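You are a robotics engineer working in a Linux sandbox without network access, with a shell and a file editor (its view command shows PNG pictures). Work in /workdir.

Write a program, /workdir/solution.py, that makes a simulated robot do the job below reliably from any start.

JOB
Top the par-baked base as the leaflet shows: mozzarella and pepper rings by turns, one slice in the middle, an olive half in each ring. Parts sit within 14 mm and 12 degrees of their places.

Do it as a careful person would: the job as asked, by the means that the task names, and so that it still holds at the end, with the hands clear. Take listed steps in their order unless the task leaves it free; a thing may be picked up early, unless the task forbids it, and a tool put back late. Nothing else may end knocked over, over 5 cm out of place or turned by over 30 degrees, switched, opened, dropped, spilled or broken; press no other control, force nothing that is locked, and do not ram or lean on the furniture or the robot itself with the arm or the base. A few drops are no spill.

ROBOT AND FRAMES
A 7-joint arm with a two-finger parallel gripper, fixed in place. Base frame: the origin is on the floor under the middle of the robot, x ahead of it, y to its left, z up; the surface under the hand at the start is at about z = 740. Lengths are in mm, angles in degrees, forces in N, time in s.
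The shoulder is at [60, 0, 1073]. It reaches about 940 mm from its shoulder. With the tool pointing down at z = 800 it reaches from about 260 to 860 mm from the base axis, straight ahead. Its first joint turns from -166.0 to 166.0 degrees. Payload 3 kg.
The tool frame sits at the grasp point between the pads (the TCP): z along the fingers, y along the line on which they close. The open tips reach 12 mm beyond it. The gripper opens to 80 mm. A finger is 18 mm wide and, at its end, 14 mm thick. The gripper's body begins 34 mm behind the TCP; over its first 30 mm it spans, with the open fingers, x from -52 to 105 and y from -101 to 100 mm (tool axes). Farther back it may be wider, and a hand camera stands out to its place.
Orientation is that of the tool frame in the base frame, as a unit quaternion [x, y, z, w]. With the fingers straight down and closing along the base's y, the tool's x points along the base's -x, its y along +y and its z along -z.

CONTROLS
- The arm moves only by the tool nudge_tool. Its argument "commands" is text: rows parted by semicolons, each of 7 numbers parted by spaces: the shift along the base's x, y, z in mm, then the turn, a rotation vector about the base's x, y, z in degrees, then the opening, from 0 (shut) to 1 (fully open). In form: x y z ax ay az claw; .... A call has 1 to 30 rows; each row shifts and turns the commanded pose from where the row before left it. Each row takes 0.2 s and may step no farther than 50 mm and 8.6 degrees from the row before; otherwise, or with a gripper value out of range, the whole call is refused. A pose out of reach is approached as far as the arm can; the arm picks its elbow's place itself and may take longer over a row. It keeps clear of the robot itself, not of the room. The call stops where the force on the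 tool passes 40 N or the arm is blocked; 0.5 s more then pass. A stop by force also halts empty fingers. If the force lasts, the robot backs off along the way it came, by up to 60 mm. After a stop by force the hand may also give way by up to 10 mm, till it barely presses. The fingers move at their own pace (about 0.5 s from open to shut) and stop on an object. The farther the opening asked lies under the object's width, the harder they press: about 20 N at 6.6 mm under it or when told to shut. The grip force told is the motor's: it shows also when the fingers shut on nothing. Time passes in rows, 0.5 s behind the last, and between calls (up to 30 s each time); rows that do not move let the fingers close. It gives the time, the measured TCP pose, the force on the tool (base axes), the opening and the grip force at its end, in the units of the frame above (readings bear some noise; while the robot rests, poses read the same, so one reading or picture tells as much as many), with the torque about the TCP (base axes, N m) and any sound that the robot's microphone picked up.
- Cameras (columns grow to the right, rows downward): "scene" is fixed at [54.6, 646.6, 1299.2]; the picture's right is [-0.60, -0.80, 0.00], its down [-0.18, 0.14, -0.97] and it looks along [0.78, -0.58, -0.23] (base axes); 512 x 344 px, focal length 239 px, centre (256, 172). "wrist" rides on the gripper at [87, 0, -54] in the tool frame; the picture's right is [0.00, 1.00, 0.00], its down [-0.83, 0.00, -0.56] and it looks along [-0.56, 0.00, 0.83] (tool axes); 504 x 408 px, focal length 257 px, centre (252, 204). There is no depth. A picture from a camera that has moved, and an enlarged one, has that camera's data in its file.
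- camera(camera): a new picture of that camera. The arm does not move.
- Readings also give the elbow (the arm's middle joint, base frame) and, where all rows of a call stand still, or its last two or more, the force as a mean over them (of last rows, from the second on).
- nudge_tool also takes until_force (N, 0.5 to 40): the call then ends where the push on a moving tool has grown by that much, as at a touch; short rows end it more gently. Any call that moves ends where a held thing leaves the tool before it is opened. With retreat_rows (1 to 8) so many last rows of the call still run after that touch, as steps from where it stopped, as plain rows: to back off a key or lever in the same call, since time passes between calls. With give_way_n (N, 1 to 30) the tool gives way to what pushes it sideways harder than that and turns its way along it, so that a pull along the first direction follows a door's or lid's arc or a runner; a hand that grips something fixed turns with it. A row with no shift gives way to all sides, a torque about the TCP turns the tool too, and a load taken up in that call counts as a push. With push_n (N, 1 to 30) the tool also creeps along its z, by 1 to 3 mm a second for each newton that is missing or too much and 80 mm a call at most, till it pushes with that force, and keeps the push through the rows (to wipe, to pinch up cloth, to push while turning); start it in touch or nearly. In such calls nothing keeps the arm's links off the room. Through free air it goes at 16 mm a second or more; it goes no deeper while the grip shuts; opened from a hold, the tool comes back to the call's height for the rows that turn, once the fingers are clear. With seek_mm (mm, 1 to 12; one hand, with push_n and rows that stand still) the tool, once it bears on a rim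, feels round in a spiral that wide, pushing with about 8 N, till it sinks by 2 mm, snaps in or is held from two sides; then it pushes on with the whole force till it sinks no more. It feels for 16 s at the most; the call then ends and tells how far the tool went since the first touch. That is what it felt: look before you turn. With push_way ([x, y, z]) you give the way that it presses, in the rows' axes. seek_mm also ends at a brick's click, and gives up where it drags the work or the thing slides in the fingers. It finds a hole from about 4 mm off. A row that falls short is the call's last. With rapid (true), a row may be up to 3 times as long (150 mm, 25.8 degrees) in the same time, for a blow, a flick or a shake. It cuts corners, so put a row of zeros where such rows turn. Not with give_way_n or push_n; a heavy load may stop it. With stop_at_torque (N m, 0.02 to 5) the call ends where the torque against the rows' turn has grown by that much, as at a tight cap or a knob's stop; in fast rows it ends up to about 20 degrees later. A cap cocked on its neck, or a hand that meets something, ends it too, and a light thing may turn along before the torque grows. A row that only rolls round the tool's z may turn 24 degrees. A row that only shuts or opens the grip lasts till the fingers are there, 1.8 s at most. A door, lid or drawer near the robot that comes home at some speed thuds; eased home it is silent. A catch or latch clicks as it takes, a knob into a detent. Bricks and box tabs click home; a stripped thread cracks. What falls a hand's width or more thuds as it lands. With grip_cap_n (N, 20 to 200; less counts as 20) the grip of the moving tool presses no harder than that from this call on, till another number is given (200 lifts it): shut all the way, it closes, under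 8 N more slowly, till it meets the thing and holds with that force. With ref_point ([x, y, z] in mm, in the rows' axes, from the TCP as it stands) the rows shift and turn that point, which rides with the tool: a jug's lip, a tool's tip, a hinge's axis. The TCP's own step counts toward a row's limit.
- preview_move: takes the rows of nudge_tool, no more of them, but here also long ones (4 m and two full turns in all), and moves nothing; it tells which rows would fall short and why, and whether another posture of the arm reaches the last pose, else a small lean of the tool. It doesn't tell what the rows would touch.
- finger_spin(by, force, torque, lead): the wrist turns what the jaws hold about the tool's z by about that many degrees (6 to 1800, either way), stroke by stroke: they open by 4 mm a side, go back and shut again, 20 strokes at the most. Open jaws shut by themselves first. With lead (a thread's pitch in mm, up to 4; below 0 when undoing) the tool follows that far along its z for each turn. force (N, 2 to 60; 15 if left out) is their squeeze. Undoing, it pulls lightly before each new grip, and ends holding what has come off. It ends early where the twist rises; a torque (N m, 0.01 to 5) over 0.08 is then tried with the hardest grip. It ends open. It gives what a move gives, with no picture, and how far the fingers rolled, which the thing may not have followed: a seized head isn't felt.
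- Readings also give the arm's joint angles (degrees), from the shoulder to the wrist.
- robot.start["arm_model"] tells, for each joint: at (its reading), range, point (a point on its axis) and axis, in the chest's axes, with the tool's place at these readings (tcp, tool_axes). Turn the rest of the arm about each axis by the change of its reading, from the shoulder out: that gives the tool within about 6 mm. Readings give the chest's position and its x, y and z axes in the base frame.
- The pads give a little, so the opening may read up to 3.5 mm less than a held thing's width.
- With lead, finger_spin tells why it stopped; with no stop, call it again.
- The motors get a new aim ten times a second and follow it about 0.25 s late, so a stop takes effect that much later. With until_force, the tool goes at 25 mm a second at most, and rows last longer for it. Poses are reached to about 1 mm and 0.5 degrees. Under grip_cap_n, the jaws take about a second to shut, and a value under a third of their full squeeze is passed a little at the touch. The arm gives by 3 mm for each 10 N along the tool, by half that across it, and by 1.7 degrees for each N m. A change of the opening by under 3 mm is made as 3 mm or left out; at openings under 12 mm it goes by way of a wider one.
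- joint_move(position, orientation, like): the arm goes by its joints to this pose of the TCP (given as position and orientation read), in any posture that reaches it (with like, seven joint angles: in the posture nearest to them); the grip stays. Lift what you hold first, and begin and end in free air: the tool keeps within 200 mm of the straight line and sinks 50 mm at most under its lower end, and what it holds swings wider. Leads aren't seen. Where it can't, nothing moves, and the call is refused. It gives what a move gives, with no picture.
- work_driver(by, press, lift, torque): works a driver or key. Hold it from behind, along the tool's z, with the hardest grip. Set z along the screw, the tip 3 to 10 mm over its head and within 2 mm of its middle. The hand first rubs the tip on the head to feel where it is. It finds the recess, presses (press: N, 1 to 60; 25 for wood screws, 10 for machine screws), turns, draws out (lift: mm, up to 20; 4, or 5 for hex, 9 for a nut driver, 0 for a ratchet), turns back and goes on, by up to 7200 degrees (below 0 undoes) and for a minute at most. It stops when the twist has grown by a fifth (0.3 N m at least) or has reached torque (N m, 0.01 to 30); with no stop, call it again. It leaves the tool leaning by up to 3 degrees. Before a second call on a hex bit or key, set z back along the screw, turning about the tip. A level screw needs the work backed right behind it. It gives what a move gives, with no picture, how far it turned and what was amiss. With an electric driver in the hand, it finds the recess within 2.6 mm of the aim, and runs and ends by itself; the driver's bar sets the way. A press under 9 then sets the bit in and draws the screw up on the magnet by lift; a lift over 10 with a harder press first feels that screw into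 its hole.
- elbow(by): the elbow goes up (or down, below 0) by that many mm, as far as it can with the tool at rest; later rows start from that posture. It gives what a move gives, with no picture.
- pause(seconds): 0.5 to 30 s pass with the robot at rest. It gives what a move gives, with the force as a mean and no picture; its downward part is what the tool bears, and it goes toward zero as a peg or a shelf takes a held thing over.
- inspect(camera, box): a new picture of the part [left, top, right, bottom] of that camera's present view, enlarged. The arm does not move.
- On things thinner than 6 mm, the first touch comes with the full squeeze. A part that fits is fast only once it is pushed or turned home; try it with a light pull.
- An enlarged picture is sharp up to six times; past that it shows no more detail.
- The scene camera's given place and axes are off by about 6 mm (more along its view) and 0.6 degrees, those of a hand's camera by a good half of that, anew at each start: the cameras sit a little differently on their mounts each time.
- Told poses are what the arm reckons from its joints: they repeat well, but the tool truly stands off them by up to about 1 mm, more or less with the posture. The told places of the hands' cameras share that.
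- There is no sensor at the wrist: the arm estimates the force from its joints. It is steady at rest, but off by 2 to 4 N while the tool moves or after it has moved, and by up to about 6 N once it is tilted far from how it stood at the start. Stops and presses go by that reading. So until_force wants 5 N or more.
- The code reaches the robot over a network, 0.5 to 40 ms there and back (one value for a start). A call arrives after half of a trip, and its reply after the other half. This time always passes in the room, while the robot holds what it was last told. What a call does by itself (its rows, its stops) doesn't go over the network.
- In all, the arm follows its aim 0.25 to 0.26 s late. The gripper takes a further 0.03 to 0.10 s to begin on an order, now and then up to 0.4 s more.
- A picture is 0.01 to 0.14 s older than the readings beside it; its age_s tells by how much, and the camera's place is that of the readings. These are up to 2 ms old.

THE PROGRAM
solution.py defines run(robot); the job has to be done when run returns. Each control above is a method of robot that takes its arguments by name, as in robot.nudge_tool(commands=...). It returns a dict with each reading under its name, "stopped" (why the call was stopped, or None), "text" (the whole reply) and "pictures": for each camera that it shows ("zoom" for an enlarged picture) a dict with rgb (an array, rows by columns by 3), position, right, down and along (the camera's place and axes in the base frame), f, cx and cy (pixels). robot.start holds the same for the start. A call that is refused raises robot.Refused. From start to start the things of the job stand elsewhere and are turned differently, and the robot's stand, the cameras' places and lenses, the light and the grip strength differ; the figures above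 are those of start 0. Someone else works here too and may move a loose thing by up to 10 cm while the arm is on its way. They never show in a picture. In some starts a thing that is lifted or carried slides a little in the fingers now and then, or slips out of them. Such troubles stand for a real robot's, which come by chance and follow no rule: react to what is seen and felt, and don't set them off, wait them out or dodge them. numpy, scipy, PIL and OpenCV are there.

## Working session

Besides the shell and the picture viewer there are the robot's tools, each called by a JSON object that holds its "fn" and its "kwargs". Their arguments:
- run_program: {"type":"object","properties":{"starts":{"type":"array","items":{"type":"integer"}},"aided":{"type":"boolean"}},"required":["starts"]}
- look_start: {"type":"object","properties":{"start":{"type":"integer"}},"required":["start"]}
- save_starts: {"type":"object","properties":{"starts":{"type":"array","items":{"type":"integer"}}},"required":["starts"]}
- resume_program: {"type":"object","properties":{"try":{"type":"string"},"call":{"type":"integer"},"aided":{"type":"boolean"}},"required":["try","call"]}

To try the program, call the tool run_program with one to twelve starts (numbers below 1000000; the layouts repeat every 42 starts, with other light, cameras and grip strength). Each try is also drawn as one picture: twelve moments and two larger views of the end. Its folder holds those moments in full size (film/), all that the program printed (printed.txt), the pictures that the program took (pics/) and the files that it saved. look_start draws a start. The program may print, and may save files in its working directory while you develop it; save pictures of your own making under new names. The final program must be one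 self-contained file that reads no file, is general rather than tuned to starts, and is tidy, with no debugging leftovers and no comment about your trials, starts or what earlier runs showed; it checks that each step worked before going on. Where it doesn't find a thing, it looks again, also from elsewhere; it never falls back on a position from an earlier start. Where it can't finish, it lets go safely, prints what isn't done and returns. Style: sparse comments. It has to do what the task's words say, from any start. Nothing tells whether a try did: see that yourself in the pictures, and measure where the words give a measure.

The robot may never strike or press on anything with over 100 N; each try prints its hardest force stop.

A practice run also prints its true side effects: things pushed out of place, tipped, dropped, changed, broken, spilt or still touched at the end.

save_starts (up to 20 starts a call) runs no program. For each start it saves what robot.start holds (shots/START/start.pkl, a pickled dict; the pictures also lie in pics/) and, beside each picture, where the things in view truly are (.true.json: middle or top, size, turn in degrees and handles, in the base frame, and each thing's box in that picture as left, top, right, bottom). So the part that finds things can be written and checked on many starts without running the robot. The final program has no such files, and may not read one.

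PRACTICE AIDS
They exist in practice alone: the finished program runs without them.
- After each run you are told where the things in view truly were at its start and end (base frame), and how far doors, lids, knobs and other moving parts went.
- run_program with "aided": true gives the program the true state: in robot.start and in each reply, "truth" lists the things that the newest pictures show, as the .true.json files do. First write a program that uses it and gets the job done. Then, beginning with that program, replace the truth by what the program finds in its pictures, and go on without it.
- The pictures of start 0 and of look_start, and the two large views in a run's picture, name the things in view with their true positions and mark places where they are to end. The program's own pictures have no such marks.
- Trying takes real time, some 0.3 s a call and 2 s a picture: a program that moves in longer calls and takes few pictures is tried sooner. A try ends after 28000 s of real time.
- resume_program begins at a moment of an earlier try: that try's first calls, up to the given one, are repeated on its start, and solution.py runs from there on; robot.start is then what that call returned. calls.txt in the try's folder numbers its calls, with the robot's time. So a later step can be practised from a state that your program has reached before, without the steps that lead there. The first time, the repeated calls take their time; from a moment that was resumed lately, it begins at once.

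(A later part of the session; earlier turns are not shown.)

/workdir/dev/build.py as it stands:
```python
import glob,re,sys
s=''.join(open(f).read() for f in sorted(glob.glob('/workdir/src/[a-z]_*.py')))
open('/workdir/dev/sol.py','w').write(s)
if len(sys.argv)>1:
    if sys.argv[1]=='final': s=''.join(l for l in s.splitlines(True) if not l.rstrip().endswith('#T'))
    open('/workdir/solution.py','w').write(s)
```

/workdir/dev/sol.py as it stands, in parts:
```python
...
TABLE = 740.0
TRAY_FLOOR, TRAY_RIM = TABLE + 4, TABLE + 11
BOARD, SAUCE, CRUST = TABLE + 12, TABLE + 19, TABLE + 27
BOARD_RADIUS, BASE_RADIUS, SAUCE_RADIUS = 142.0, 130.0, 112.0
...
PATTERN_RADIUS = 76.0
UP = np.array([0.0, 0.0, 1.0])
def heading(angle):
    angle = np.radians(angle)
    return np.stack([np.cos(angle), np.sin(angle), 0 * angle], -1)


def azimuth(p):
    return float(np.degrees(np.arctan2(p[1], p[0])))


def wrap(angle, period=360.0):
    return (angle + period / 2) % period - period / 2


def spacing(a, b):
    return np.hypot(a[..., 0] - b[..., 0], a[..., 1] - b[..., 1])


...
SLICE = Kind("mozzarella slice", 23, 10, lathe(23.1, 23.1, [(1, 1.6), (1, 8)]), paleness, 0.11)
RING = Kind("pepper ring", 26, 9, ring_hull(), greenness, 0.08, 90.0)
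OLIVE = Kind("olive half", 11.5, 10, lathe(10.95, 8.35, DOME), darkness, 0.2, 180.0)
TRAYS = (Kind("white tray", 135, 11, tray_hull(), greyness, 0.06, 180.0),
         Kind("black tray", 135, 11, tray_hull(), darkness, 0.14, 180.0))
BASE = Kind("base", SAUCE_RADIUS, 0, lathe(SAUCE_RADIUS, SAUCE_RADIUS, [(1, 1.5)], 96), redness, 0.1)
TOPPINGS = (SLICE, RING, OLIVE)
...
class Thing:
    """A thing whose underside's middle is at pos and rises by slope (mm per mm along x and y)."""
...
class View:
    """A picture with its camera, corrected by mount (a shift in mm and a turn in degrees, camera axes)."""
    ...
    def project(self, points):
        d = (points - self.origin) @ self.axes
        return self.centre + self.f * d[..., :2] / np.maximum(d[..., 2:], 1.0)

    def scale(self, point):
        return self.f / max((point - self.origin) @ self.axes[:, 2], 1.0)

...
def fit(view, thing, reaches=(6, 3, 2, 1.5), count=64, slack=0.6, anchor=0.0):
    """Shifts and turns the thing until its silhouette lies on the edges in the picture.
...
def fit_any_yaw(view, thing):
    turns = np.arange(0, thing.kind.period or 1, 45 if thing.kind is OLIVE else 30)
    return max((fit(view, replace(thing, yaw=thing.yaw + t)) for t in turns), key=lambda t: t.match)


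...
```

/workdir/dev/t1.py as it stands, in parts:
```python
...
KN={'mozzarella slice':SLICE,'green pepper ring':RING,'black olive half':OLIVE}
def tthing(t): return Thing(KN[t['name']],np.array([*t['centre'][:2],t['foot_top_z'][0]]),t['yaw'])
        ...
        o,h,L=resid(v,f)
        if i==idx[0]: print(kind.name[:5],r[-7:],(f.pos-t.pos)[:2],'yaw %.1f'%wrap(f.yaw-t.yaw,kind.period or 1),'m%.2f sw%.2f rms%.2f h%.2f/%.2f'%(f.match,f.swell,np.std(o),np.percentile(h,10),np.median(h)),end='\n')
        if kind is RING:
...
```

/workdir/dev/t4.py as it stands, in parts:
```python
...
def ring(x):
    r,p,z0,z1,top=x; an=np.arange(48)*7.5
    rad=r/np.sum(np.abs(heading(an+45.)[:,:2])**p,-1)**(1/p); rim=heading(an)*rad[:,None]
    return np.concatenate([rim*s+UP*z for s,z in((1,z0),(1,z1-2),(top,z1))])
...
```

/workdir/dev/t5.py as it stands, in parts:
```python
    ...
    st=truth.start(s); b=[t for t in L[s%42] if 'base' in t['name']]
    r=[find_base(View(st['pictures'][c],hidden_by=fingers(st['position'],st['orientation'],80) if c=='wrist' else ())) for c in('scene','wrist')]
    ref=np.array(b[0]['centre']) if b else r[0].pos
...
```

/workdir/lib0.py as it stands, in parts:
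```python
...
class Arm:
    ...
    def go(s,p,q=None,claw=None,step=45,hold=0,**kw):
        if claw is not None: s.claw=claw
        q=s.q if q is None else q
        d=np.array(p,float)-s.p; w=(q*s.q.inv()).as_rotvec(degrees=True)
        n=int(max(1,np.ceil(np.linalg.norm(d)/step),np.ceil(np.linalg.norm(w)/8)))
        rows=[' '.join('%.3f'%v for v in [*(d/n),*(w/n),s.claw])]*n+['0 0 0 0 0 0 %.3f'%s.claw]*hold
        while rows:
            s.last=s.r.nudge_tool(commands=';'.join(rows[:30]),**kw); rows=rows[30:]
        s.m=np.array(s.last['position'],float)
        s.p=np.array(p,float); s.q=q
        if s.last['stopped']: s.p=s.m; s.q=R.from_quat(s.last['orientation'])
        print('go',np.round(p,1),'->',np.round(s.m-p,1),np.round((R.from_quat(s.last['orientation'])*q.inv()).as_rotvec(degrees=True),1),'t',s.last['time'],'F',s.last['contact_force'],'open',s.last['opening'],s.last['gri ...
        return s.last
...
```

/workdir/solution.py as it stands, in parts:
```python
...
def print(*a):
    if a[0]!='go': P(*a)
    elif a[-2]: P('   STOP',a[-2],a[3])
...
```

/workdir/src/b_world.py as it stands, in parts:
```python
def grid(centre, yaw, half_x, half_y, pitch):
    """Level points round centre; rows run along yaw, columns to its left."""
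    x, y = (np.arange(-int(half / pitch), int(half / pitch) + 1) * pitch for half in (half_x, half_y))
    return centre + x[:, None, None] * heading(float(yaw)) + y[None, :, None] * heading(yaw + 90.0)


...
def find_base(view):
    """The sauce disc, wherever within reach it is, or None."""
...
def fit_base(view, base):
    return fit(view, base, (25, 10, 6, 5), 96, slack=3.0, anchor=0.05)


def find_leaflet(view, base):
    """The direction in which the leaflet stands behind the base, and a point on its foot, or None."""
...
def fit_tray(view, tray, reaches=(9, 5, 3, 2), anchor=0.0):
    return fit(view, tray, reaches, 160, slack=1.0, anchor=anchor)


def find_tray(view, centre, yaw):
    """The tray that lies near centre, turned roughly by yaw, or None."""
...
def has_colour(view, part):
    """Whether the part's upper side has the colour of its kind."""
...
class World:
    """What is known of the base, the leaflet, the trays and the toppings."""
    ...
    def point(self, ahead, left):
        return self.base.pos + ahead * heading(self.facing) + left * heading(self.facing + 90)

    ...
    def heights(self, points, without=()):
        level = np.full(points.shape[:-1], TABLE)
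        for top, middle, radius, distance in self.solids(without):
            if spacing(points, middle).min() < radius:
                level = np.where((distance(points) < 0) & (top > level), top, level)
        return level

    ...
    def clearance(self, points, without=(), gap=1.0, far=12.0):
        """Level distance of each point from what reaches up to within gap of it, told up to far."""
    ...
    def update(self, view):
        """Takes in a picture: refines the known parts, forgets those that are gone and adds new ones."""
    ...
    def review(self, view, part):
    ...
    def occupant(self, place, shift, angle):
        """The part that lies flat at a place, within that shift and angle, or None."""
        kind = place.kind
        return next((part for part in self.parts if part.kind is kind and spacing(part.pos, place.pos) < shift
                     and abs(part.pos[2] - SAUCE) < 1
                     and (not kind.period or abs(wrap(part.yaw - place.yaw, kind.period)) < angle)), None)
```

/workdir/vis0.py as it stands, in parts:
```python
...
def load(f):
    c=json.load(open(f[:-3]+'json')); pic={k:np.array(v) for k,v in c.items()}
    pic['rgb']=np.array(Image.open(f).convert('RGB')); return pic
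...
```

View /tmp/m.png

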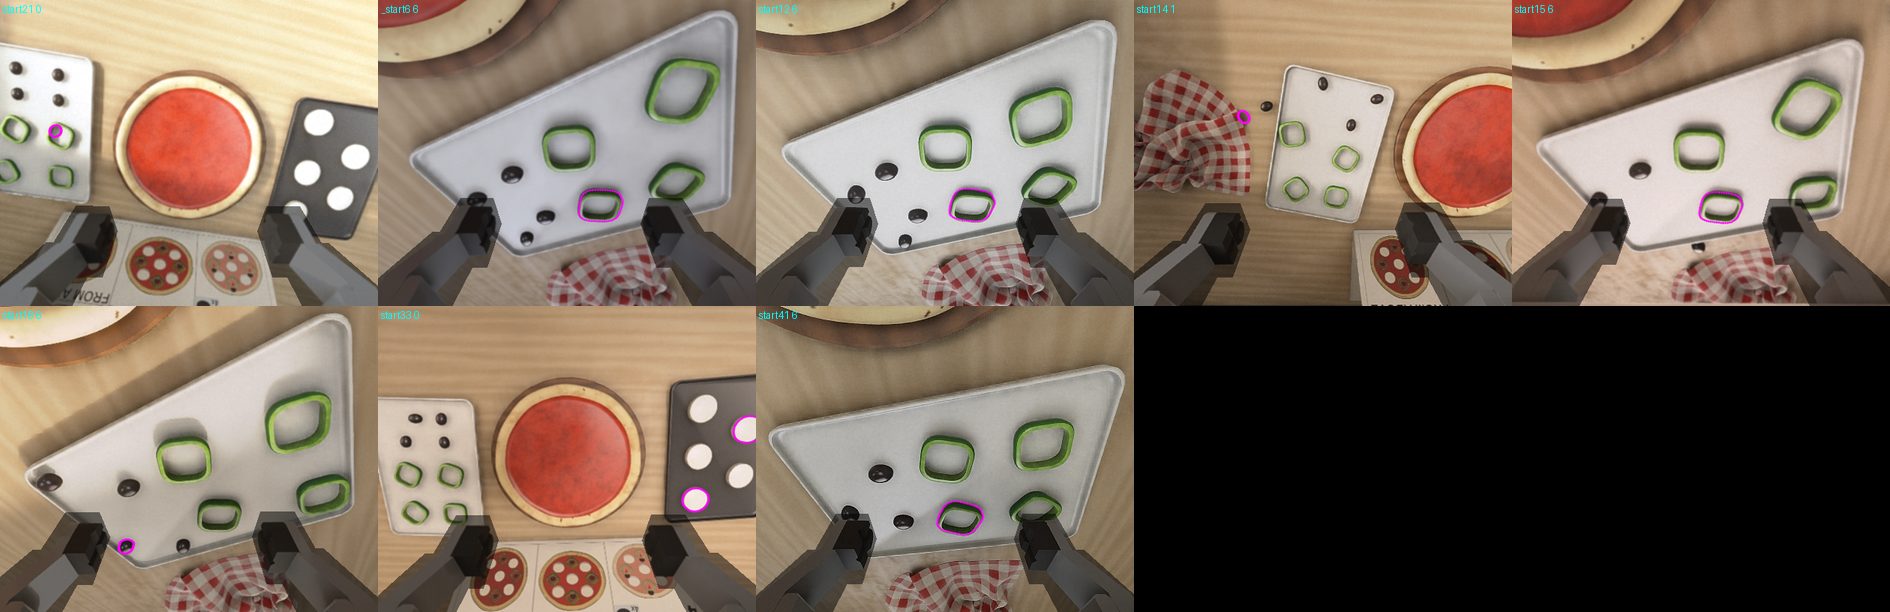

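```bash
cd /workdir; cat > src/c_arm.py <<'EOF'


SHOULDER = np.array([60.0, 0.0, 1073.0])
MAX_STRETCH = 714.0
YAW_RANGE = (-105.0, 192.0)
CAMERA, CAMERA_ALONG = np.array([87.0, 0.0, -54.0]), np.array([-0.56, 0.0, 0.83])
TIP, FINGER_HALF_WIDTH, FINGER_THICKNESS, FULL_OPENING = 12.3, 9.0, 14.0, 80.0
HAND = np.array([*itertools.product((-52, 0, 40), np.linspace(-101, 101, 13), (-34, -75)),
                 *itertools.product((70, 105), (-25, 0, 25), (-36, -90))], float)


def attitude(yaw, tilt):
    """Tool axes for fingers that point down and lean by tilt toward yaw; they close across that direction."""
    angles = np.stack(np.broadcast_arrays(yaw, 180.0 - np.asarray(tilt)), -1)
    return Rotation.from_euler("ZY", angles, degrees=True).as_matrix()


def placed(points, position, axes):
    return position[..., None, :] + points @ np.swapaxes(axes, -1, -2)


def stretch(position, axes):
    """Distance from the shoulder to the wrist joint."""
    along = axes[..., 2]
    d = position - 207 * along - SHOULDER
    axial = np.sum(d * along, -1)
    return np.hypot(axial, np.linalg.norm(d - axial[..., None] * along, axis=-1) - 88)


def wrist_angle(yaw, position):
    return yaw - np.degrees(np.arctan2(position[..., 1], position[..., 0]))


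class Arm:
    def __init__(self, robot):
        self.robot = robot
        self.opening = FULL_OPENING
        self.keep_out = None
        self.take(robot.start)

    def take(self, reading):
        self.reading = reading
        self.position = np.array(reading["position"], float)
        self.axes = Rotation.from_quat(reading["orientation"]).as_matrix()
        middle = azimuth(self.position) + np.mean(YAW_RANGE)
        self.yaw = middle + wrap(azimuth(self.axes[:, 1]) - 90 - middle)
        self.tilt = float(np.degrees(np.arctan2(self.axes[:, 2] @ heading(self.yaw), -self.axes[2, 2])))

    def fingers(self):
        """Convex pieces that cover the fingers."""
        tip = list(itertools.product((-10.5, 10.5), (-0.3, 16), (-10, 13.3)))
        link = [*itertools.product((-11, 11), (6, 19), (-6,)), *itertools.product((-14, 14), (10, 32), (-36,))]
        return [placed((np.array(piece) + [0, self.reading["opening"] / 2, 0]) * [1, side, 1], self.position, self.axes)
                for piece in (tip, link) for side in (1, -1)]

    def send(self, steps, **options):
        claw = self.opening / FULL_OPENING
        rows = "; ".join(" ".join(f"{value:.4f}" for value in (*step, claw)) for step in steps)
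        self.take(self.robot.nudge_tool(commands=rows, **options))
        return self.reading["stopped"]

    def set_jaws(self, opening, **options):
        self.opening = opening
        self.send(np.zeros((2, 6)), **options)

    def path(self, position, yaw, tilt, step):
        """Rows that swing round the base to the pose, drawn in where it is out of reach or near the leaflet."""
        ends = [[np.hypot(*p[:2]), azimuth(p), p[2], y, t]
                for p, y, t in ((self.position, self.yaw, self.tilt), (position, yaw, tilt))]
        radius, bearing, z, yaws, tilts = np.linspace(*ends, 150).T.copy()
        axes = attitude(yaws, tilts)
        for _ in range(200):
            points = heading(bearing) * radius[:, None] + UP * z[:, None]
            too_far = stretch(points, axes) > MAX_STRETCH + 2
            if self.keep_out:
                too_far |= self.keep_out(placed(HAND, points, axes)).min(axis=1) < 2
            if not too_far.any():
                break
            radius[too_far] -= 1.5
        points[0] = self.position
        effort = np.maximum(np.linalg.norm(np.diff(points, axis=0), axis=1) / step,
                            np.hypot(np.diff(yaws), np.diff(tilts)) / 7.8)
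        effort = np.append(0, np.cumsum(effort + 1e-9))
        marks = np.linspace(0, effort[-1], int(np.ceil(effort[-1])) + 1)
        way = np.stack([np.interp(marks, effort, column) for column in (*points.T, yaws, tilts)], -1)
        turns = Rotation.from_matrix([self.axes, *attitude(way[1:, 3], way[1:, 4])])
        return np.hstack([np.diff(way[:, :3], axis=0), (turns[1:] * turns[:-1].inv()).as_rotvec(degrees=True)])

    def move(self, position, yaw=None, tilt=None, opening=None, step=45.0, **options):
        """Goes to the pose; returns why it was stopped, or None."""
        if opening is not None:
            self.opening = opening
        rows = self.path(position, self.yaw if yaw is None else yaw, self.tilt if tilt is None else tilt, step)
        rows = np.vstack([rows, np.zeros(6)])
        for first in range(0, len(rows), 30):
            stopped = self.send(rows[first:first + 30], **options)
            if stopped:
                print("   STOP", stopped, self.position, position.round(1), self.reading["contact_force"])  #T
                return stopped
        return None

    def rise(self, z, step=25.0):
        """Goes straight up to that height, also through stops for a part that seems to have left the fingers."""
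        goal, yaw, tilt = self.position * [1, 1, 0] + UP * z, self.yaw, self.tilt
        for _ in range(3):
            if self.position[2] > z - 3 or not self.move(goal, yaw, tilt, step=step):
                return

    def aim(self, point, yaw, tilt, distance, opening=FULL_OPENING):
        """Puts the camera at that distance from the point, looking at it."""
        position = point - attitude(yaw, tilt) @ (CAMERA + distance * CAMERA_ALONG)
        yaw += np.clip(wrist_angle(yaw, position), *YAW_RANGE) - wrist_angle(yaw, position)
        self.move(position, yaw, tilt, opening)
EOF
cat > src/d_plan.py <<'EOF'


TILTS = (0, -5, -10, -15, -20, -25, -30, -35, -40, 5, 10)


@dataclass
class Grip:
    """A tool pose and the openings with which it takes a part."""
    position: np.ndarray
    yaw: float
    tilt: float
    wide: float
    shut: float
    cost: float


def finger_points(narrow, wide):
    """Points on both fingers, in tool axes, as they sweep between two openings."""
    narrow, wide = (np.asarray(opening, float)[..., None] / 2 for opening in (narrow, wide))
    face = [(x, share, 0, TIP) for x in np.linspace(-1, 1, 5) for share in np.linspace(0, 1, 5)]
    flank = [(x, share, flare, z) for x in (-1, 1) for share in (0, 0.5, 1)
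             for flare, z in ((0, 7), (0, 1), (3, -8), (12, -24))]
    x, share, flare, z = np.array(face + flank).T
    y = narrow + share * (wide + FINGER_THICKNESS + flare - narrow)
    finger = np.stack(np.broadcast_arrays(x * FINGER_HALF_WIDTH, y, z), -1)
    return np.concatenate([finger, finger * [1, -1, 1]], axis=-2)


def tip_depth(tilt):
    return TIP * np.cos(np.radians(tilt)) + FINGER_HALF_WIDTH * np.abs(np.sin(np.radians(tilt)))


def pose_cost(world, arm, position, yaw, tilt):
    """How awkward these tool poses are; infinite where the arm can't take them or the hand would touch something."""
    axes, wrist = attitude(yaw, tilt), wrist_angle(yaw, position)
    reach = stretch(position, axes)
    cost = 0.04 * np.maximum(reach - 695, 0) + 0.003 * np.abs(wrist - 20) + 0.002 * np.abs(yaw - arm.yaw)
    fine = (reach < MAX_STRETCH) & (wrist > YAW_RANGE[0]) & (wrist < YAW_RANGE[1])
    fine[fine] = world.clearance(placed(HAND, position[fine], axes[fine]), gap=3).min(axis=-1) > 5
    return np.where(fine, cost, np.inf)


def crowding(room, wanted):
    return np.where(room > 1.0, 4 * (np.maximum(wanted - room, 0) / wanted) ** 2, np.inf)


def holds(part):
    """Ways to take a part: yaw, shift along and across the pads, width there, wide and shut opening, and cost."""
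    if part.kind is SLICE:
        return [(yaw, 0, 0, 46, wide, 43, cost)
                for yaw in np.arange(0, 180, 7.5) for wide, cost in ((57, 0), (53, 0.8))]
    if part.kind is RING:
        flats, corners = part.yaw + np.array([45, 135]), part.yaw + np.array([0, 90])
        return ([(yaw, along, 0, 45.4, wide, 42, cost + abs(along) / 8) for yaw in flats
                 for along in (0, -4, 4, -8, 8) for wide, cost in ((58, 0), (53, 0.8))]
                + [(yaw, 0, 0, 52, wide, 47.5, cost) for yaw in corners for wide, cost in ((62, 1.0), (58, 1.6))]
                + [(yaw, 0, side, 5.2, 14, 2.5, 2.0) for yaw in flats for side in (-20, 20)])
    ways = []
    for skew in np.arange(-75, 91, 7.5):
        width = 2 * np.hypot(*(heading(skew)[:2] * [9, 11.5]))
        ways += [(part.yaw + skew, along, 0, width, width + extra, width - 4.2,
                  cost + abs(along) / 5 + 0.3 * (skew != 0) + abs(skew) / 50)
                 for along in (0, -2.5, 2.5) for extra, cost in ((10, 0), (6, 0.6))]
    return ways


def plan_grip(world, arm, part, shunned=()):
    """The best grip on a part whose fingers and hand are clear of everything else, or None."""
    tilts = TILTS if part.kind is not OLIVE or part.slope.any() else TILTS[:7]
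    lifts = (2.0, 3.5) if not part.slope.any() else (0.0, 2.0, 3.5)
    yaw, along, across, width, wide, shut, cost, half_turns, tilt, lift = np.array(
        [(*way, *rest) for way in holds(part) for rest in itertools.product((-1, 0, 1), tilts, lifts)], float).T
    middle = azimuth(part.pos) + np.mean(YAW_RANGE)
    yaw = middle + wrap(yaw - middle, 180) + 180 * half_turns
    axes = attitude(yaw, tilt)
    corner = FINGER_HALF_WIDTH - np.minimum(FINGER_HALF_WIDTH, 1.7 / np.tan(np.radians(np.abs(tilt) + 0.01)))
    pad = np.stack([np.sign(tilt) * corner, 0 * tilt, TIP + 0 * tilt], -1)
    shift = heading(yaw) * along[:, None] + heading(yaw + 90) * across[:, None]
    position = part.pos + shift - np.einsum("nij,nj->ni", axes, pad)
    position[:, 2] = part.pos[2] + shift @ part.slope + lift + tip_depth(tilt)
    level_tilt = tilt - np.degrees(np.arctan(heading(yaw) @ part.slope))
    cost = (cost + np.abs(lift - 2) * 0.8 + np.abs(level_tilt) * (0.12 if part.kind is OLIVE else 0.035)
            + 0.05 * np.maximum(level_tilt, 0) + 12 * np.abs(heading(yaw + 90) @ part.slope))
    for bad_yaw in shunned:
        cost += 1.2 * (np.abs(wrap(yaw - bad_yaw, 180)) < 20)
    wrist = wrist_angle(yaw, position)
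    live = np.flatnonzero((stretch(position, axes) < MAX_STRETCH) & (wrist > YAW_RANGE[0]) & (wrist < YAW_RANGE[1]))
    best = None
    for batch in np.array_split(live[np.argsort(cost[live])], len(live) // 300 + 1):
        if not len(batch) or best and cost[batch[0]] > best.cost:
            break
        fingers = placed(finger_points(width[batch], wide[batch]), position[batch], axes[batch])
        total = (cost[batch] + crowding(world.clearance(fingers, [part]).min(axis=1), 5.0)
                 + pose_cost(world, arm, position[batch], yaw[batch], tilt[batch]))
        i = batch[np.argmin(total)]
        if total.min() < (best.cost if best else np.inf):
            best = Grip(position[i], yaw[i], tilt[i], wide[i], shut[i], total.min())
    return best


@dataclass
class Held:
    """A part in the fingers: its place in tool axes, its yaw from the tool's, and the tilt that keeps it level."""
    kind: Kind
    offset: np.ndarray
    yaw: float
    tilt: float
    grip: Grip

    def thing(self, arm):
        return Thing(self.kind, arm.position + arm.axes @ self.offset, arm.yaw + self.yaw,
                     heading(arm.yaw) * np.tan(np.radians(arm.tilt - self.tilt)))


def plan_release(world, arm, held, places):
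    """The best place and the tool pose that lets the part down there from as low as the fingers can go."""
    turns = np.arange(-360, 361, held.kind.period or 7.5)
    index, yaw, drop = np.array([(i, place.yaw - held.yaw + t, drop) for i, place in enumerate(places)
                                 for t in turns for drop in np.arange(2.5, 19, 1.5)]).T
    spots = np.array([place.pos for place in places])[index.astype(int)] + UP * drop[:, None]
    keep = np.abs(wrist_angle(yaw, spots) - np.mean(YAW_RANGE)) < 170
    index, yaw, drop, spots = index[keep], yaw[keep], drop[keep], spots[keep]
    tilt = np.full(len(yaw), held.tilt)
    axes = attitude(yaw, tilt)
    position = spots - axes @ held.offset
    fingers = placed(finger_points(held.grip.shut, held.grip.wide + 2), position, axes)
    cost = (0.4 * drop + crowding(world.clearance(fingers, gap=2.0).min(axis=1), 4.0)
            + pose_cost(world, arm, position, yaw, tilt))
    best = np.argmin(cost)
    if not np.isfinite(cost[best]):
        return None
    return places[int(index[best])], position[best], yaw[best]


def plan_push(world, arm, part):
    """Start, end and yaw of a stroke of the shut fingers, above the rims, that slides a part into the open."""
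    best, tips = (0.0, None), finger_points(0, 0)[:25]
    tips = np.concatenate([tips, tips * [1, -1, 1]])
    start_room = world.clearance(part.pos[None] + UP, [part], 0, 60)[0]
    for way in np.arange(0, 360, 15.0):
        yaw = arm.yaw + wrap(way - arm.yaw, 180)
        yaw += 180 * (int(wrist_angle(yaw, part.pos) < YAW_RANGE[0] + 10)
                      - int(wrist_angle(yaw, part.pos) > YAW_RANGE[1] - 10))
        behind = np.linspace(part.kind.radius + 12, part.kind.radius - 14, 8)
        stroke = part.pos - heading(way) * behind[:, None]
        swept = placed(tips * [1.25, 1.15, 1], stroke, attitude(yaw, 0.0))
        z = max(world.heights(swept, [part]).max() + 1.3, part.pos[2] + 3)
        room = world.clearance(part.pos + UP + heading(way) * np.arange(4, 21, 4)[:, None], [part], 0, 60)
        stroke[:, 2] = z + TIP
        if (z < part.pos[2] + part.kind.height - 1.2 and room.min() > min(start_room, part.kind.radius)
                and room[-1] - start_room > best[0]
                and np.isfinite(pose_cost(world, arm, stroke, np.full(8, yaw), np.zeros(8))).all()):
            best = (room[-1] - start_room, (stroke[0], stroke[-1], yaw))
    return best[1]


def spare_place(world, kind):
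    """A free spot on a tray for a part that is in the way."""
    spots = np.concatenate([grid(tray.pos, tray.yaw, 90, 50, 10).reshape(-1, 3) for tray in world.trays])
    spots[:, 2] = TRAY_FLOOR
    own = world.heights(spots) * 0 + [min(world.trays, key=lambda t: spacing(t.pos, s)).kind is TRAYS[kind is SLICE]
                                      for s in spots]
    rating = world.clearance(spots + UP * 2, far=60) + 15 * own - 0.08 * np.hypot(*spots.T[:2])
    return Thing(kind, spots[np.argmax(rating)], world.facing)
EOF
cat > src/e_task.py <<'EOF'


CARRY_HEIGHT = CRUST + 13
HOVER = 68.0
TOUCH = 6.0
LOOKOUTS = ((0, 275), (0, -275), (0, 0), (-150, 200), (-150, -200), (-60, 420), (-60, -420), (-220, 0),
            (90, 320), (90, -320))


class Stuck(Exception):
    pass


class Cook:
    def __init__(self, robot):
        self.robot, self.arm = robot, Arm(robot)
        self.mount = np.zeros(6)
        self.world = self.held = None
        self.failed_grips, self.redone = [], []

    def photo(self):
        return View(self.robot.camera(camera="wrist")["pictures"]["wrist"], self.mount, self.arm.fingers())

    def close_up(self, point, half_size):
        """An enlarged picture of the surroundings of a point."""
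        whole = self.whole_view()
        size = np.array(self.robot.start["pictures"]["wrist"]["rgb"].shape[1::-1])
        half = np.minimum(np.ceil(half_size * whole.scale(point) * size / size[1]), size // 2)
        middle = np.clip(whole.project(point).round(), half, size - half)
        box = [int(v) for v in (*(middle - half), *(middle + half))]
        return View(self.robot.inspect(camera="wrist", box=box)["pictures"]["zoom"], self.mount, self.arm.fingers())

    def whole_view(self):
        """The wrist camera's geometry at the present pose, without a picture."""
        right, along = self.arm.axes[:, 1], self.arm.axes @ CAMERA_ALONG
        return View(dict(self.robot.start["pictures"]["wrist"], position=self.arm.position + self.arm.axes @ CAMERA,
                         right=right, down=np.cross(along, right), along=along), self.mount)

    def from_above(self, point, yaw, distance=350.0):
        self.arm.rise(CRUST + 45)
        self.arm.aim(point, yaw, -20.0, distance)
        return self.photo()

    def seek_base(self):
        """A picture of the whole base from above, and the base in it."""
        def glimpses():
            if self.world:
                yield View(self.from_above(self.world.base.pos, self.world.facing).picture, self.mount)
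            yield View(self.robot.camera(camera="scene")["pictures"]["scene"])
            yield self.photo()
            here = azimuth(self.arm.position)
            for bearing in sorted(np.arange(-80.0, 81, 40), key=lambda b: abs(b - here)):
                self.arm.move(420 * heading(bearing) + UP * (TABLE + 340), bearing, 0.0, FULL_OPENING)
                yield self.photo()

        for glimpse in glimpses():
            guess = find_base(glimpse)
            for _ in range(2):
                if not guess:
                    break
                view = self.from_above(guess.pos, azimuth(guess.pos))
                guess = find_base(view)
                if guess and guess.match > 0.75:
                    return view, guess
        raise Stuck("the base was not found")

    def survey(self):
        """Finds everything, and the true seat of the wrist camera."""
        view, base = self.seek_base()
        leaflet = find_leaflet(view, base)
        for skew in (20, -20):
            leaflet = leaflet or find_leaflet(self.from_above(base.pos + 80 * heading(azimuth(base.pos)),
                                                              azimuth(base.pos) + skew), base)
        if not leaflet:
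            raise Stuck("the leaflet was not found")
        self.world = world = World(base, *leaflet)
        self.arm.keep_out = world.leaflet_distance
        views = [view] + self.find_trays()
        for view in views:
            world.update(view)
        landmarks = [p for p in world.parts if p.kind is SLICE] or [p for p in world.parts if p.kind is RING]
        if not landmarks:
            raise Stuck("no toppings were found")
        landmark = min(landmarks, key=lambda p: np.hypot(*p.pos[:2])).pos
        for swing in (-75, 30, 135):
            self.arm.aim(landmark + UP * 5, azimuth(landmark) + swing, 0.0, 170)
            views.append(self.photo())
        for _ in range(2):
            self.mount = calibrate(views, world.parts, self.mount)
            views = [View(view.picture, self.mount, view.hidden_by) for view in views]
            world.base = fit_base(views[0], world.base)
            world.trays = [max((fit_tray(view, tray) for view in views), key=lambda t: t.match)
                           for tray in world.trays]
            world.parts = []
            for view in views:
                world.update(view)
        world.facing, world.leaflet = find_leaflet(views[0], world.base) or leaflet
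        world.pattern_yaw = world.facing
        print("mount", self.mount.round(1), "base", world.base.pos.round(1), "facing %.1f" % world.facing, [sum(p.kind is k for p in world.parts) for k in TOPPINGS], len(world.trays))  #T

    def find_trays(self):
        """Looks for a tray on either side of the base and returns the pictures."""
        world, views = self.world, []
        world.trays = []
        for side in (-1, 1):
            for ahead, left in ((0, 275), (-50, 340), (-120, 250)):
                centre = world.point(ahead, side * left)
                views.append(self.from_above(centre, world.facing))
                tray = find_tray(views[-1], centre, world.facing)
                if tray and tray.match > 0.7:
                    world.trays.append(tray)
                    break
        return views

    def overview(self):
        """Measures the base and all that is on it from above."""
        world = self.world
        view = self.from_above(world.base.pos, self.arm.yaw if abs(self.arm.yaw - world.facing) < 40 else world.facing,
                               270)
        base = fit_base(view, world.base)
        if base.match < 0.7:
            view, base = self.seek_base()
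        moved = spacing(base.pos, world.base.pos) > 5
        world.base = base
        world.update(view)
        outer = [azimuth(p.pos - base.pos) - 45 - world.pattern_yaw for p in world.parts
                 if p.kind is SLICE and abs(spacing(p.pos, base.pos) - PATTERN_RADIUS) < 6]
        if moved and outer:
            world.pattern_yaw += float(np.median(wrap(np.array(outer), 90)))
        print("overview", base.pos.round(1), "m%.2f" % base.match, "MOVED" * int(moved))  #T

    def base_is_in_place(self, view):
        base = fit_base(view, self.world.base)
        return base.seen < 0.25 or (base.match > 0.5 * base.seen and spacing(base.pos, self.world.base.pos) < 8)

    def look(self):
        """Takes a picture from where the hand is; returns False if it had to go and look further."""
        world, view = self.world, self.photo()
        if not self.base_is_in_place(view):
            print("base seems moved")  #T
            self.overview()
            return False
        for i, tray in enumerate(world.trays):
            now = fit_tray(view, tray, (5, 3, 2), anchor=1.0)
            if now.seen > 0.3 and now.match < 0.35 * now.seen:
                print("tray seems moved", tray.kind.name, now.seen, now.match)  #T
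                for view in self.find_trays():
                    world.update(view)
                return False
            if now.seen > 0.3 and spacing(view.origin, tray.pos) < 200:
                world.trays[i] = now
        world.update(view)
        return True

    def study(self, part):
        """Measures an olive half in an enlarged picture."""
        if part.kind is OLIVE and part in self.world.parts:
            part.doubt = np.inf
            self.world.review(self.close_up(part.pos + UP * 5, 22), part)

    def is_set(self, place):
        """The part that fills a place; the limits widen, within the job's, where it was done over before."""
        tries = sum(kind is place.kind and spacing(pos, place.pos) < 20 for kind, pos in self.redone)
        if place.kind is OLIVE:
            return self.world.occupant(place, 12, 11.5)
        return self.world.occupant(place, *((6, 7) if tries < 3 else (12, 11)))

    def open_places(self, kind):
        return [place for place in self.world.places(kind) if not self.is_set(place)]

    def loose(self, kind):
        done = [self.is_set(place) for place in self.world.places(kind)]
        return [part for part in self.world.parts if part.kind is kind and part not in done]

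    def search(self, kind, rounds):
        """Looks round the table, anew each round, until a loose part of this kind is known."""
        world, here = self.world, self.arm.position
        spots = [world.point(*spot) for spot in LOOKOUTS]
        for spot in sorted(spots[:3], key=lambda s: spacing(s, here)) + spots[3:]:
            view = self.from_above(spot, world.facing + (0, 60, -60)[rounds % 3], (290, 220, 250)[rounds % 3])
            world.update(view)
            if self.loose(kind):
                return True
        return False

    def plan(self, part):
        shunned = [yaw for pos, yaw in self.failed_grips if spacing(pos, part.pos) < 12]
        return plan_grip(self.world, self.arm, part, shunned)

    def hover(self, part):
        """Brings the hand over the part and measures it there; returns the grip, or None."""
        arm = self.arm
        for _ in range(3):
            grip = self.plan(part)
            arm.rise(CRUST + 35)
            if grip:
                arm.move(grip.position - attitude(grip.yaw, grip.tilt)[:, 2] * HOVER + UP * 0.3 * abs(grip.tilt),
                         grip.yaw, grip.tilt, grip.wide)
            else:
                arm.aim(part.pos, azimuth(part.pos), -10.0, 180)
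            part.doubt, before = np.inf, part.pos
            steady = self.look()
            if steady:
                self.study(part)
            if part not in self.world.parts:
                return None
            if steady and np.isfinite(part.doubt) and spacing(before, part.pos) < 15:
                return self.plan(part)
        return None

    def lower(self, position, yaw, tilt):
        """Feels its way down to the pose; returns whether it got there."""
        arm = self.arm
        for step in (3.0, 1.0):
            arm.move(position, yaw, tilt, step=step, until_force=TOUCH)
            miss = arm.position - position
            if np.linalg.norm(miss) < 1.1 or miss[2] > 2.5:
                break
        return abs(miss[2]) < 1.6 and np.linalg.norm(miss) < 3

    def pick(self, part, grip):
        """Takes the part up to the height for carrying; returns whether it is held."""
        arm, world = self.arm, self.world
        arm.move(grip.position + UP * 16, grip.yaw, grip.tilt, grip.wide, step=25)
        now = fit(self.photo(), part)
        print("pick", part.kind.name, part.pos.round(1), "yaw %.0f m%.2f" % (part.yaw, part.match), part.slope.round(2) if part.slope.any() else "", "grip %.0f/%.0f w%.0f/%.1f c%.1f" % (grip.yaw, grip.tilt, grip.wide, grip.shut, grip.cost), "now", (now.pos - part.pos)[:2].round(1), "%.2f/%.2f" % (now.match, now.seen))  #T
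        if now.match < 0.3 * now.seen or spacing(now.pos, part.pos) > 5:
            self.failed_grips.append((part.pos, grip.yaw))
            return False
        self.failed_grips.append((part.pos, grip.yaw))
        if not self.lower(grip.position, grip.yaw, grip.tilt):
            return False
        slope = np.degrees(np.arctan(heading(arm.yaw) @ part.slope))
        self.held = Held(part.kind, (part.pos - arm.position) @ arm.axes, part.yaw - arm.yaw, arm.tilt - slope, grip)
        arm.set_jaws(grip.shut, grip_cap_n=200 if part.kind is SLICE else 20)
        arm.rise(arm.position[2] + max(CARRY_HEIGHT - part.pos[2], 12), step=12)
        if self.check_hand():
            world.parts.remove(part)
            return True
        self.let_go()
        return False

    def check_hand(self):
        """Whether the part is still between the fingers; notes how it lies there."""
        held, arm = self.held, self.arm
        expected = held.thing(arm)
        view = self.close_up(expected.pos + UP * 5, 22) if held.kind is OLIVE else self.photo()
        found = fit(view, expected, (9, 5, 2.5, 1.5))
        if held.kind.period and found.match < 0.7 * found.seen:
            found = max(found, fit_any_yaw(view, found), key=lambda t: t.match)
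        in_sight = found.match > max(0.5 * found.seen, 0.15) and abs(found.swell) < 1.3 and has_colour(view, found)
        print("  hand", (found.pos - expected.pos)[:2].round(1), "yaw %.1f" % wrap(found.yaw - expected.yaw, held.kind.period or 1), "m%.2f/%.2f sw%.1f" % (found.match, found.seen, found.swell), in_sight, "w%.1f F%.1f" % (arm.reading["opening"], arm.reading["grip_force"]))  #T
        if held.kind is not SLICE and arm.reading["grip_force"] < 1.5:
            return False
        if in_sight:
            held.offset = (found.pos - arm.position) @ arm.axes
            held.yaw = found.yaw - arm.yaw
        return in_sight or held.kind is not SLICE

    def let_go(self):
        grip, self.held = self.held.grip, None
        self.arm.set_jaws(grip.wide)

    def put(self, places):
        """Carries the held part to one of the places and lets it down; returns that place, or None if it is lost."""
        arm, held = self.arm, self.held
        for _ in range(5):
            plan = plan_release(self.world, arm, held, places)
            if not plan:
                break
            place, position, yaw = plan
            above = position * [1, 1, 0] + UP * (CARRY_HEIGHT - (attitude(yaw, held.tilt) @ held.offset)[2])
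            if spacing(arm.position, position) > 9 or abs(arm.yaw - yaw) > 20:
                places = [place]
                arm.move(np.maximum(above, position + UP * 6 - [9e9, 9e9, 0]), yaw, held.tilt, step=30)
                if not self.check_hand():
                    self.let_go()
                    return None
                continue
            arm.move(position + UP * 6, yaw, held.tilt, step=8)
            self.lower(position, yaw, held.tilt)
            print("  put", place.pos.round(1), "drop %.1f" % ((position + attitude(yaw, held.tilt) @ held.offset)[2] - place.pos[2]), "yaw %.0f" % yaw, (arm.position - position).round(1))  #T
            self.let_go()
            return place
        raise Stuck(f"there is no room to put down a {held.kind.name}")

    def transfer(self, part, grip, places):
        """Moves a part to one of the places and looks at the outcome."""
        arm, world = self.arm, self.world
        source = part.pos
        if not self.pick(part, grip):
            arm.rise(CRUST + 60)
            self.look()
            return
        place = self.put(places)
        arm.rise(arm.position[2] + 12, step=8)
        arm.move(arm.position - arm.axes[:, 2] * (HOVER - 12) + UP * 0.3 * abs(arm.tilt))
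        steady = self.look()
        if place:
            self.redone.append((place.kind, place.pos))
            for landed in world.parts:
                if steady and spacing(landed.pos, place.pos) < 25:
                    self.study(landed)
            for p in world.parts: p.kind is place.kind and spacing(p.pos, place.pos) < 30 and print("  ->", (p.pos - place.pos).round(1), "yaw %.1f m%.2f" % (wrap(p.yaw - place.yaw, p.kind.period or 1), p.match))  #T
        else:
            print("  LOST")  #T
            world.update(self.from_above((source + arm.position) / 2 * [1, 1, 0] + UP * SAUCE, world.facing, 290))

    def push(self, part):
        """Slides a part that is too hemmed in for the fingers; returns whether there was a way."""
        arm = self.arm
        stroke = plan_push(self.world, arm, part)
        print("push", part.kind.name, part.pos.round(1), stroke)  #T
        if not stroke:
            return False
        start, end, yaw = stroke
        arm.move(start + UP * 45, yaw, 0.0, 0.0)
        arm.move(start + UP * 8, yaw, 0.0, step=20)
        if self.lower(start, yaw, 0.0):
            arm.move(end, yaw, 0.0, step=3)
        arm.rise(arm.position[2] + HOVER)
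        self.look()
        return True

    def set_aside(self, part):
        grip = self.hover(part)
        if grip and self.world.trays:
            self.transfer(part, grip, [spare_place(self.world, part.kind)])

    def dig_out(self, part):
        """Takes the nearest other part away, and then this one."""
        others = [p for p in self.world.parts if p is not part and spacing(p.pos, part.pos) < 70]
        for other in sorted(others, key=lambda p: spacing(p.pos, part.pos))[:2]:
            self.set_aside(other)
            if part in self.world.parts and self.plan(part):
                self.set_aside(part)
                return

    def targets(self, kind):
        """The open places of a kind, those farthest from the loose parts first; olives go to their rings."""
        world, places = self.world, self.open_places(kind)
        if kind is OLIVE:
            rings = [world.occupant(replace(place, kind=RING), 14, 45) for place in places]
            places = [replace(place, pos=(3 * ring.pos + place.pos) / 4) for place, ring in zip(places, rings) if ring]
        return places

    def step(self, kind):
        """Sets one part of this kind, or works toward that."""
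        world = self.world
        loose = self.loose(kind)

        def urgency(part):
            on_base = spacing(part.pos, world.base.pos) < BOARD_RADIUS + part.kind.radius
            grip = self.plan(part)
            return (grip.cost if grip else 20) - 30 * on_base - 0.1 * part.pos[2] - 2 * part.match

        part = min(loose, key=urgency)
        grip = self.hover(part)
        if part not in self.loose(kind):
            return
        if not grip or grip.cost > 5:
            if self.push(part):
                return
            if not grip:
                self.dig_out(part)
                return
        places = self.targets(kind)
        free = [place for place in places if not any(
            other is not part and spacing(other.pos, place.pos) < 0.85 * (other.kind.radius + kind.radius)
            and not (kind is OLIVE and other.kind is RING or kind is RING and other.kind is OLIVE
                     and spacing(other.pos, place.pos) < 6) for other in world.parts)]
        if free:
            near_home = spacing(part.pos, world.base.pos) < BOARD_RADIUS
            self.transfer(part, grip, [(min if near_home else max)(free, key=lambda p: spacing(p.pos, part.pos))])
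        elif places:
            self.set_aside(min((p for p in world.parts if p is not part), key=lambda p: spacing(p.pos, places[0].pos)))

    def top(self):
        """Works through the leaflet's steps until a look from above shows every part in its place."""
        efforts, searches = dict.fromkeys(TOPPINGS, 0), dict.fromkeys(TOPPINGS, 0)
        checked = False
        while True:
            kind = next((k for k in TOPPINGS if self.targets(k) and efforts[k] < 16 and searches[k] < 3), None)
            if not kind:
                if checked:
                    return
                self.overview()
                checked = True
                continue
            checked = False
            if self.loose(kind):
                efforts[kind] += 1
                self.step(kind)
            else:
                print("search", kind.name)  #T
                self.overview()
                if self.targets(kind) and not self.loose(kind) and not self.search(kind, searches[kind]):
                    searches[kind] += 1
                efforts[kind] += 0.5

    def withdraw(self):
        """Puts down what is held and takes the hand away."""
        arm = self.arm
        if self.held:
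            under = self.held.thing(arm).pos
            floor = self.world.heights(grid(under, 0.0, 45, 45, 3)).max()
            arm.move(arm.position - UP * max(under[2] - floor - 3, 0), step=4, until_force=TOUCH)
            self.let_go()
        arm.rise(TABLE + 160)
        arm.move(np.hypot(*arm.position[:2]).clip(0, 450) * heading(azimuth(arm.position)) + UP * (TABLE + 260),
                 azimuth(arm.position), 0.0, FULL_OPENING)

    def report(self):
        for kind in TOPPINGS:
            missing = sum(not self.world.occupant(place, 13, 12) for place in self.world.places(kind))
            if missing:
                print(f"Not done: {missing} x {kind.name} not in place.")


def calibrate(views, parts, mount):
    """The camera's seat for which the slices and rings stand in the same places in all the views."""
    marks = [part for part in parts if part.kind is not OLIVE]
    sightings = []
    for view in views:
        found = [(i, fit(view, fit(view, mark, (14, 8, 4)))) for i, mark in enumerate(marks)
                 if spacing(view.origin, mark.pos) < 1.5 * (view.origin[2] - mark.pos[2])]
        found = [(i, mark.pos + UP * 5) for i, mark in found if mark.match > 0.7 and not mark.slope.any()]
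        if found:
            index, points = (np.array(column) for column in zip(*found))
            weights = [[1 / (0.5 + 0.4 * view.scale(point))] for point in points]
            sightings.append((view.picture, index, points[:, 2:], view.project(points), weights))

    def misses(x):
        spots = x[6:].reshape(-1, 2)
        return np.concatenate([x[:6] / [4, 4, 4, 0.4, 0.4, 0.4], 0.002 * (x[6:] - start[6:])] + [
            ((View(picture, x[:6]).project(np.hstack([spots[index], z])) - pixels) * weights).ravel()
            for picture, index, z, pixels, weights in sightings])

    start = np.concatenate([mount] + [mark.pos[:2] for mark in marks])
    return least_squares(misses, start, loss="soft_l1", f_scale=1.0).x[:6]


def run(robot):
    cook = Cook(robot)
    try:
        cook.survey()
        cook.top()
    except (Stuck, robot.Refused) as trouble:
        print(f"Stopped: {trouble}.")
    cook.withdraw()
    if cook.world:
        cook.report()
    else:
        print("Not done: nothing was put on the base.")
EOF
cd dev; python3 build.py dev; cat > t7.py <<'EOF'
from t3 import *
import pickle,time
L=pickle.load(open('layouts.pkl','rb'))
class FA: yaw=0.
for s in range(42):
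    T=L[s]; b=[t for t in T if 'base' in t['name']]; trs=[t for t in T if 'tray' in t['name']]
    if not b: continue
    b=b[0]; ang=b['yaw']+90; B=Thing(BASE,np.array(b['centre'])); W=World(B,ang,B.pos*[1,1,0]+UP*TABLE+170*heading(ang))
    W.trays=[Thing(TRAYS[0],np.array([*t['centre'][:2],740.]),t['yaw']+90) for t in trs]
    W.parts=[tthing(t) for t in T if t['name'] in KN]; FA.yaw=ang; out='%d(%d)'%(s,len(trs)); t0=time.time()
    for k in TOPPINGS:
        for p in [p for p in W.parts if p.kind is k]:
            g=plan_grip(W,FA,p)
            if not g: out+=' %s:NONE(push %s)'%(k.name[0],plan_push(W,FA,p) is not None)
            elif g.cost>2: out+=' %s:c%.1f/t%d/w%d/y%d'%(k.name[0],g.cost,g.tilt,g.wide,wrap(g.yaw-p.yaw,180) if k is OLIVE else g.yaw-azimuth(p.pos))
        W.parts=[p for p in W.parts if p.kind is not k]
    print(out,'%.1fs'%(time.time()-t0))
EOF
python3 t7.py
```

```text
0(2) o:c3.6/t0/w27/y-60 0.3s
1(2) p:c3.2/t-15/w14/y158 p:c4.1/t-30/w14/y192 o:c2.8/t0/w24/y7 0.2s
2(2) o:c2.6/t0/w32/y67 0.2s
3(2) 0.2s
4(2) p:c2.2/t0/w14/y36 o:c2.1/t0/w31/y60 0.2s
5(1) m:c2.4/t-35/w57/y178 m:c2.2/t-35/w57/y176 p:c2.2/t0/w14/y-16 0.2s
6(2) p:c3.3/t-15/w14/y169 0.2s
8(0) 0.2s
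9(2) 0.2s
10(1) m:c2.3/t-35/w57/y179 m:c2.0/t-30/w57/y177 0.2s
12(2) 0.3s
13(2) p:c2.6/t-30/w53/y129 0.3s
14(2) o:c7.2/t-30/w24/y22 0.4s
15(2) p:c2.3/t-30/w58/y156 p:c2.4/t0/w14/y100 o:c2.9/t0/w30/y-45 0.3s
16(1) o:c9.1/t-30/w26/y-45 0.2s
17(1) 0.2s
18(2) p:c2.5/t5/w14/y24 o:NONE(push True) 0.3s
20(2) o:c6.0/t-20/w32/y-75 0.3s
21(2) m:c2.1/t-35/w57/y172 m:c2.1/t-30/w57/y185 0.2s
24(2) 0.2s
25(1) 0.2s
26(1) 0.2s
28(1) 0.2s
29(1) 0.2s
30(0) 0.2s
31(1) 0.2s
32(0) 0.2s
33(2) 0.2s
34(1) 0.2s
35(0) 0.2s
36(2) o:c2.0/t0/w29/y-37 0.2s
37(2) o:c2.7/t0/w32/y75 0.2s
40(1) 0.2s
41(2) m:c2.0/t-30/w57/y179 m:c2.1/t-30/w57/y185 o:c3.5/t0/w28/y-67 o:c3.5/t0/w24/y0 0.3s
```

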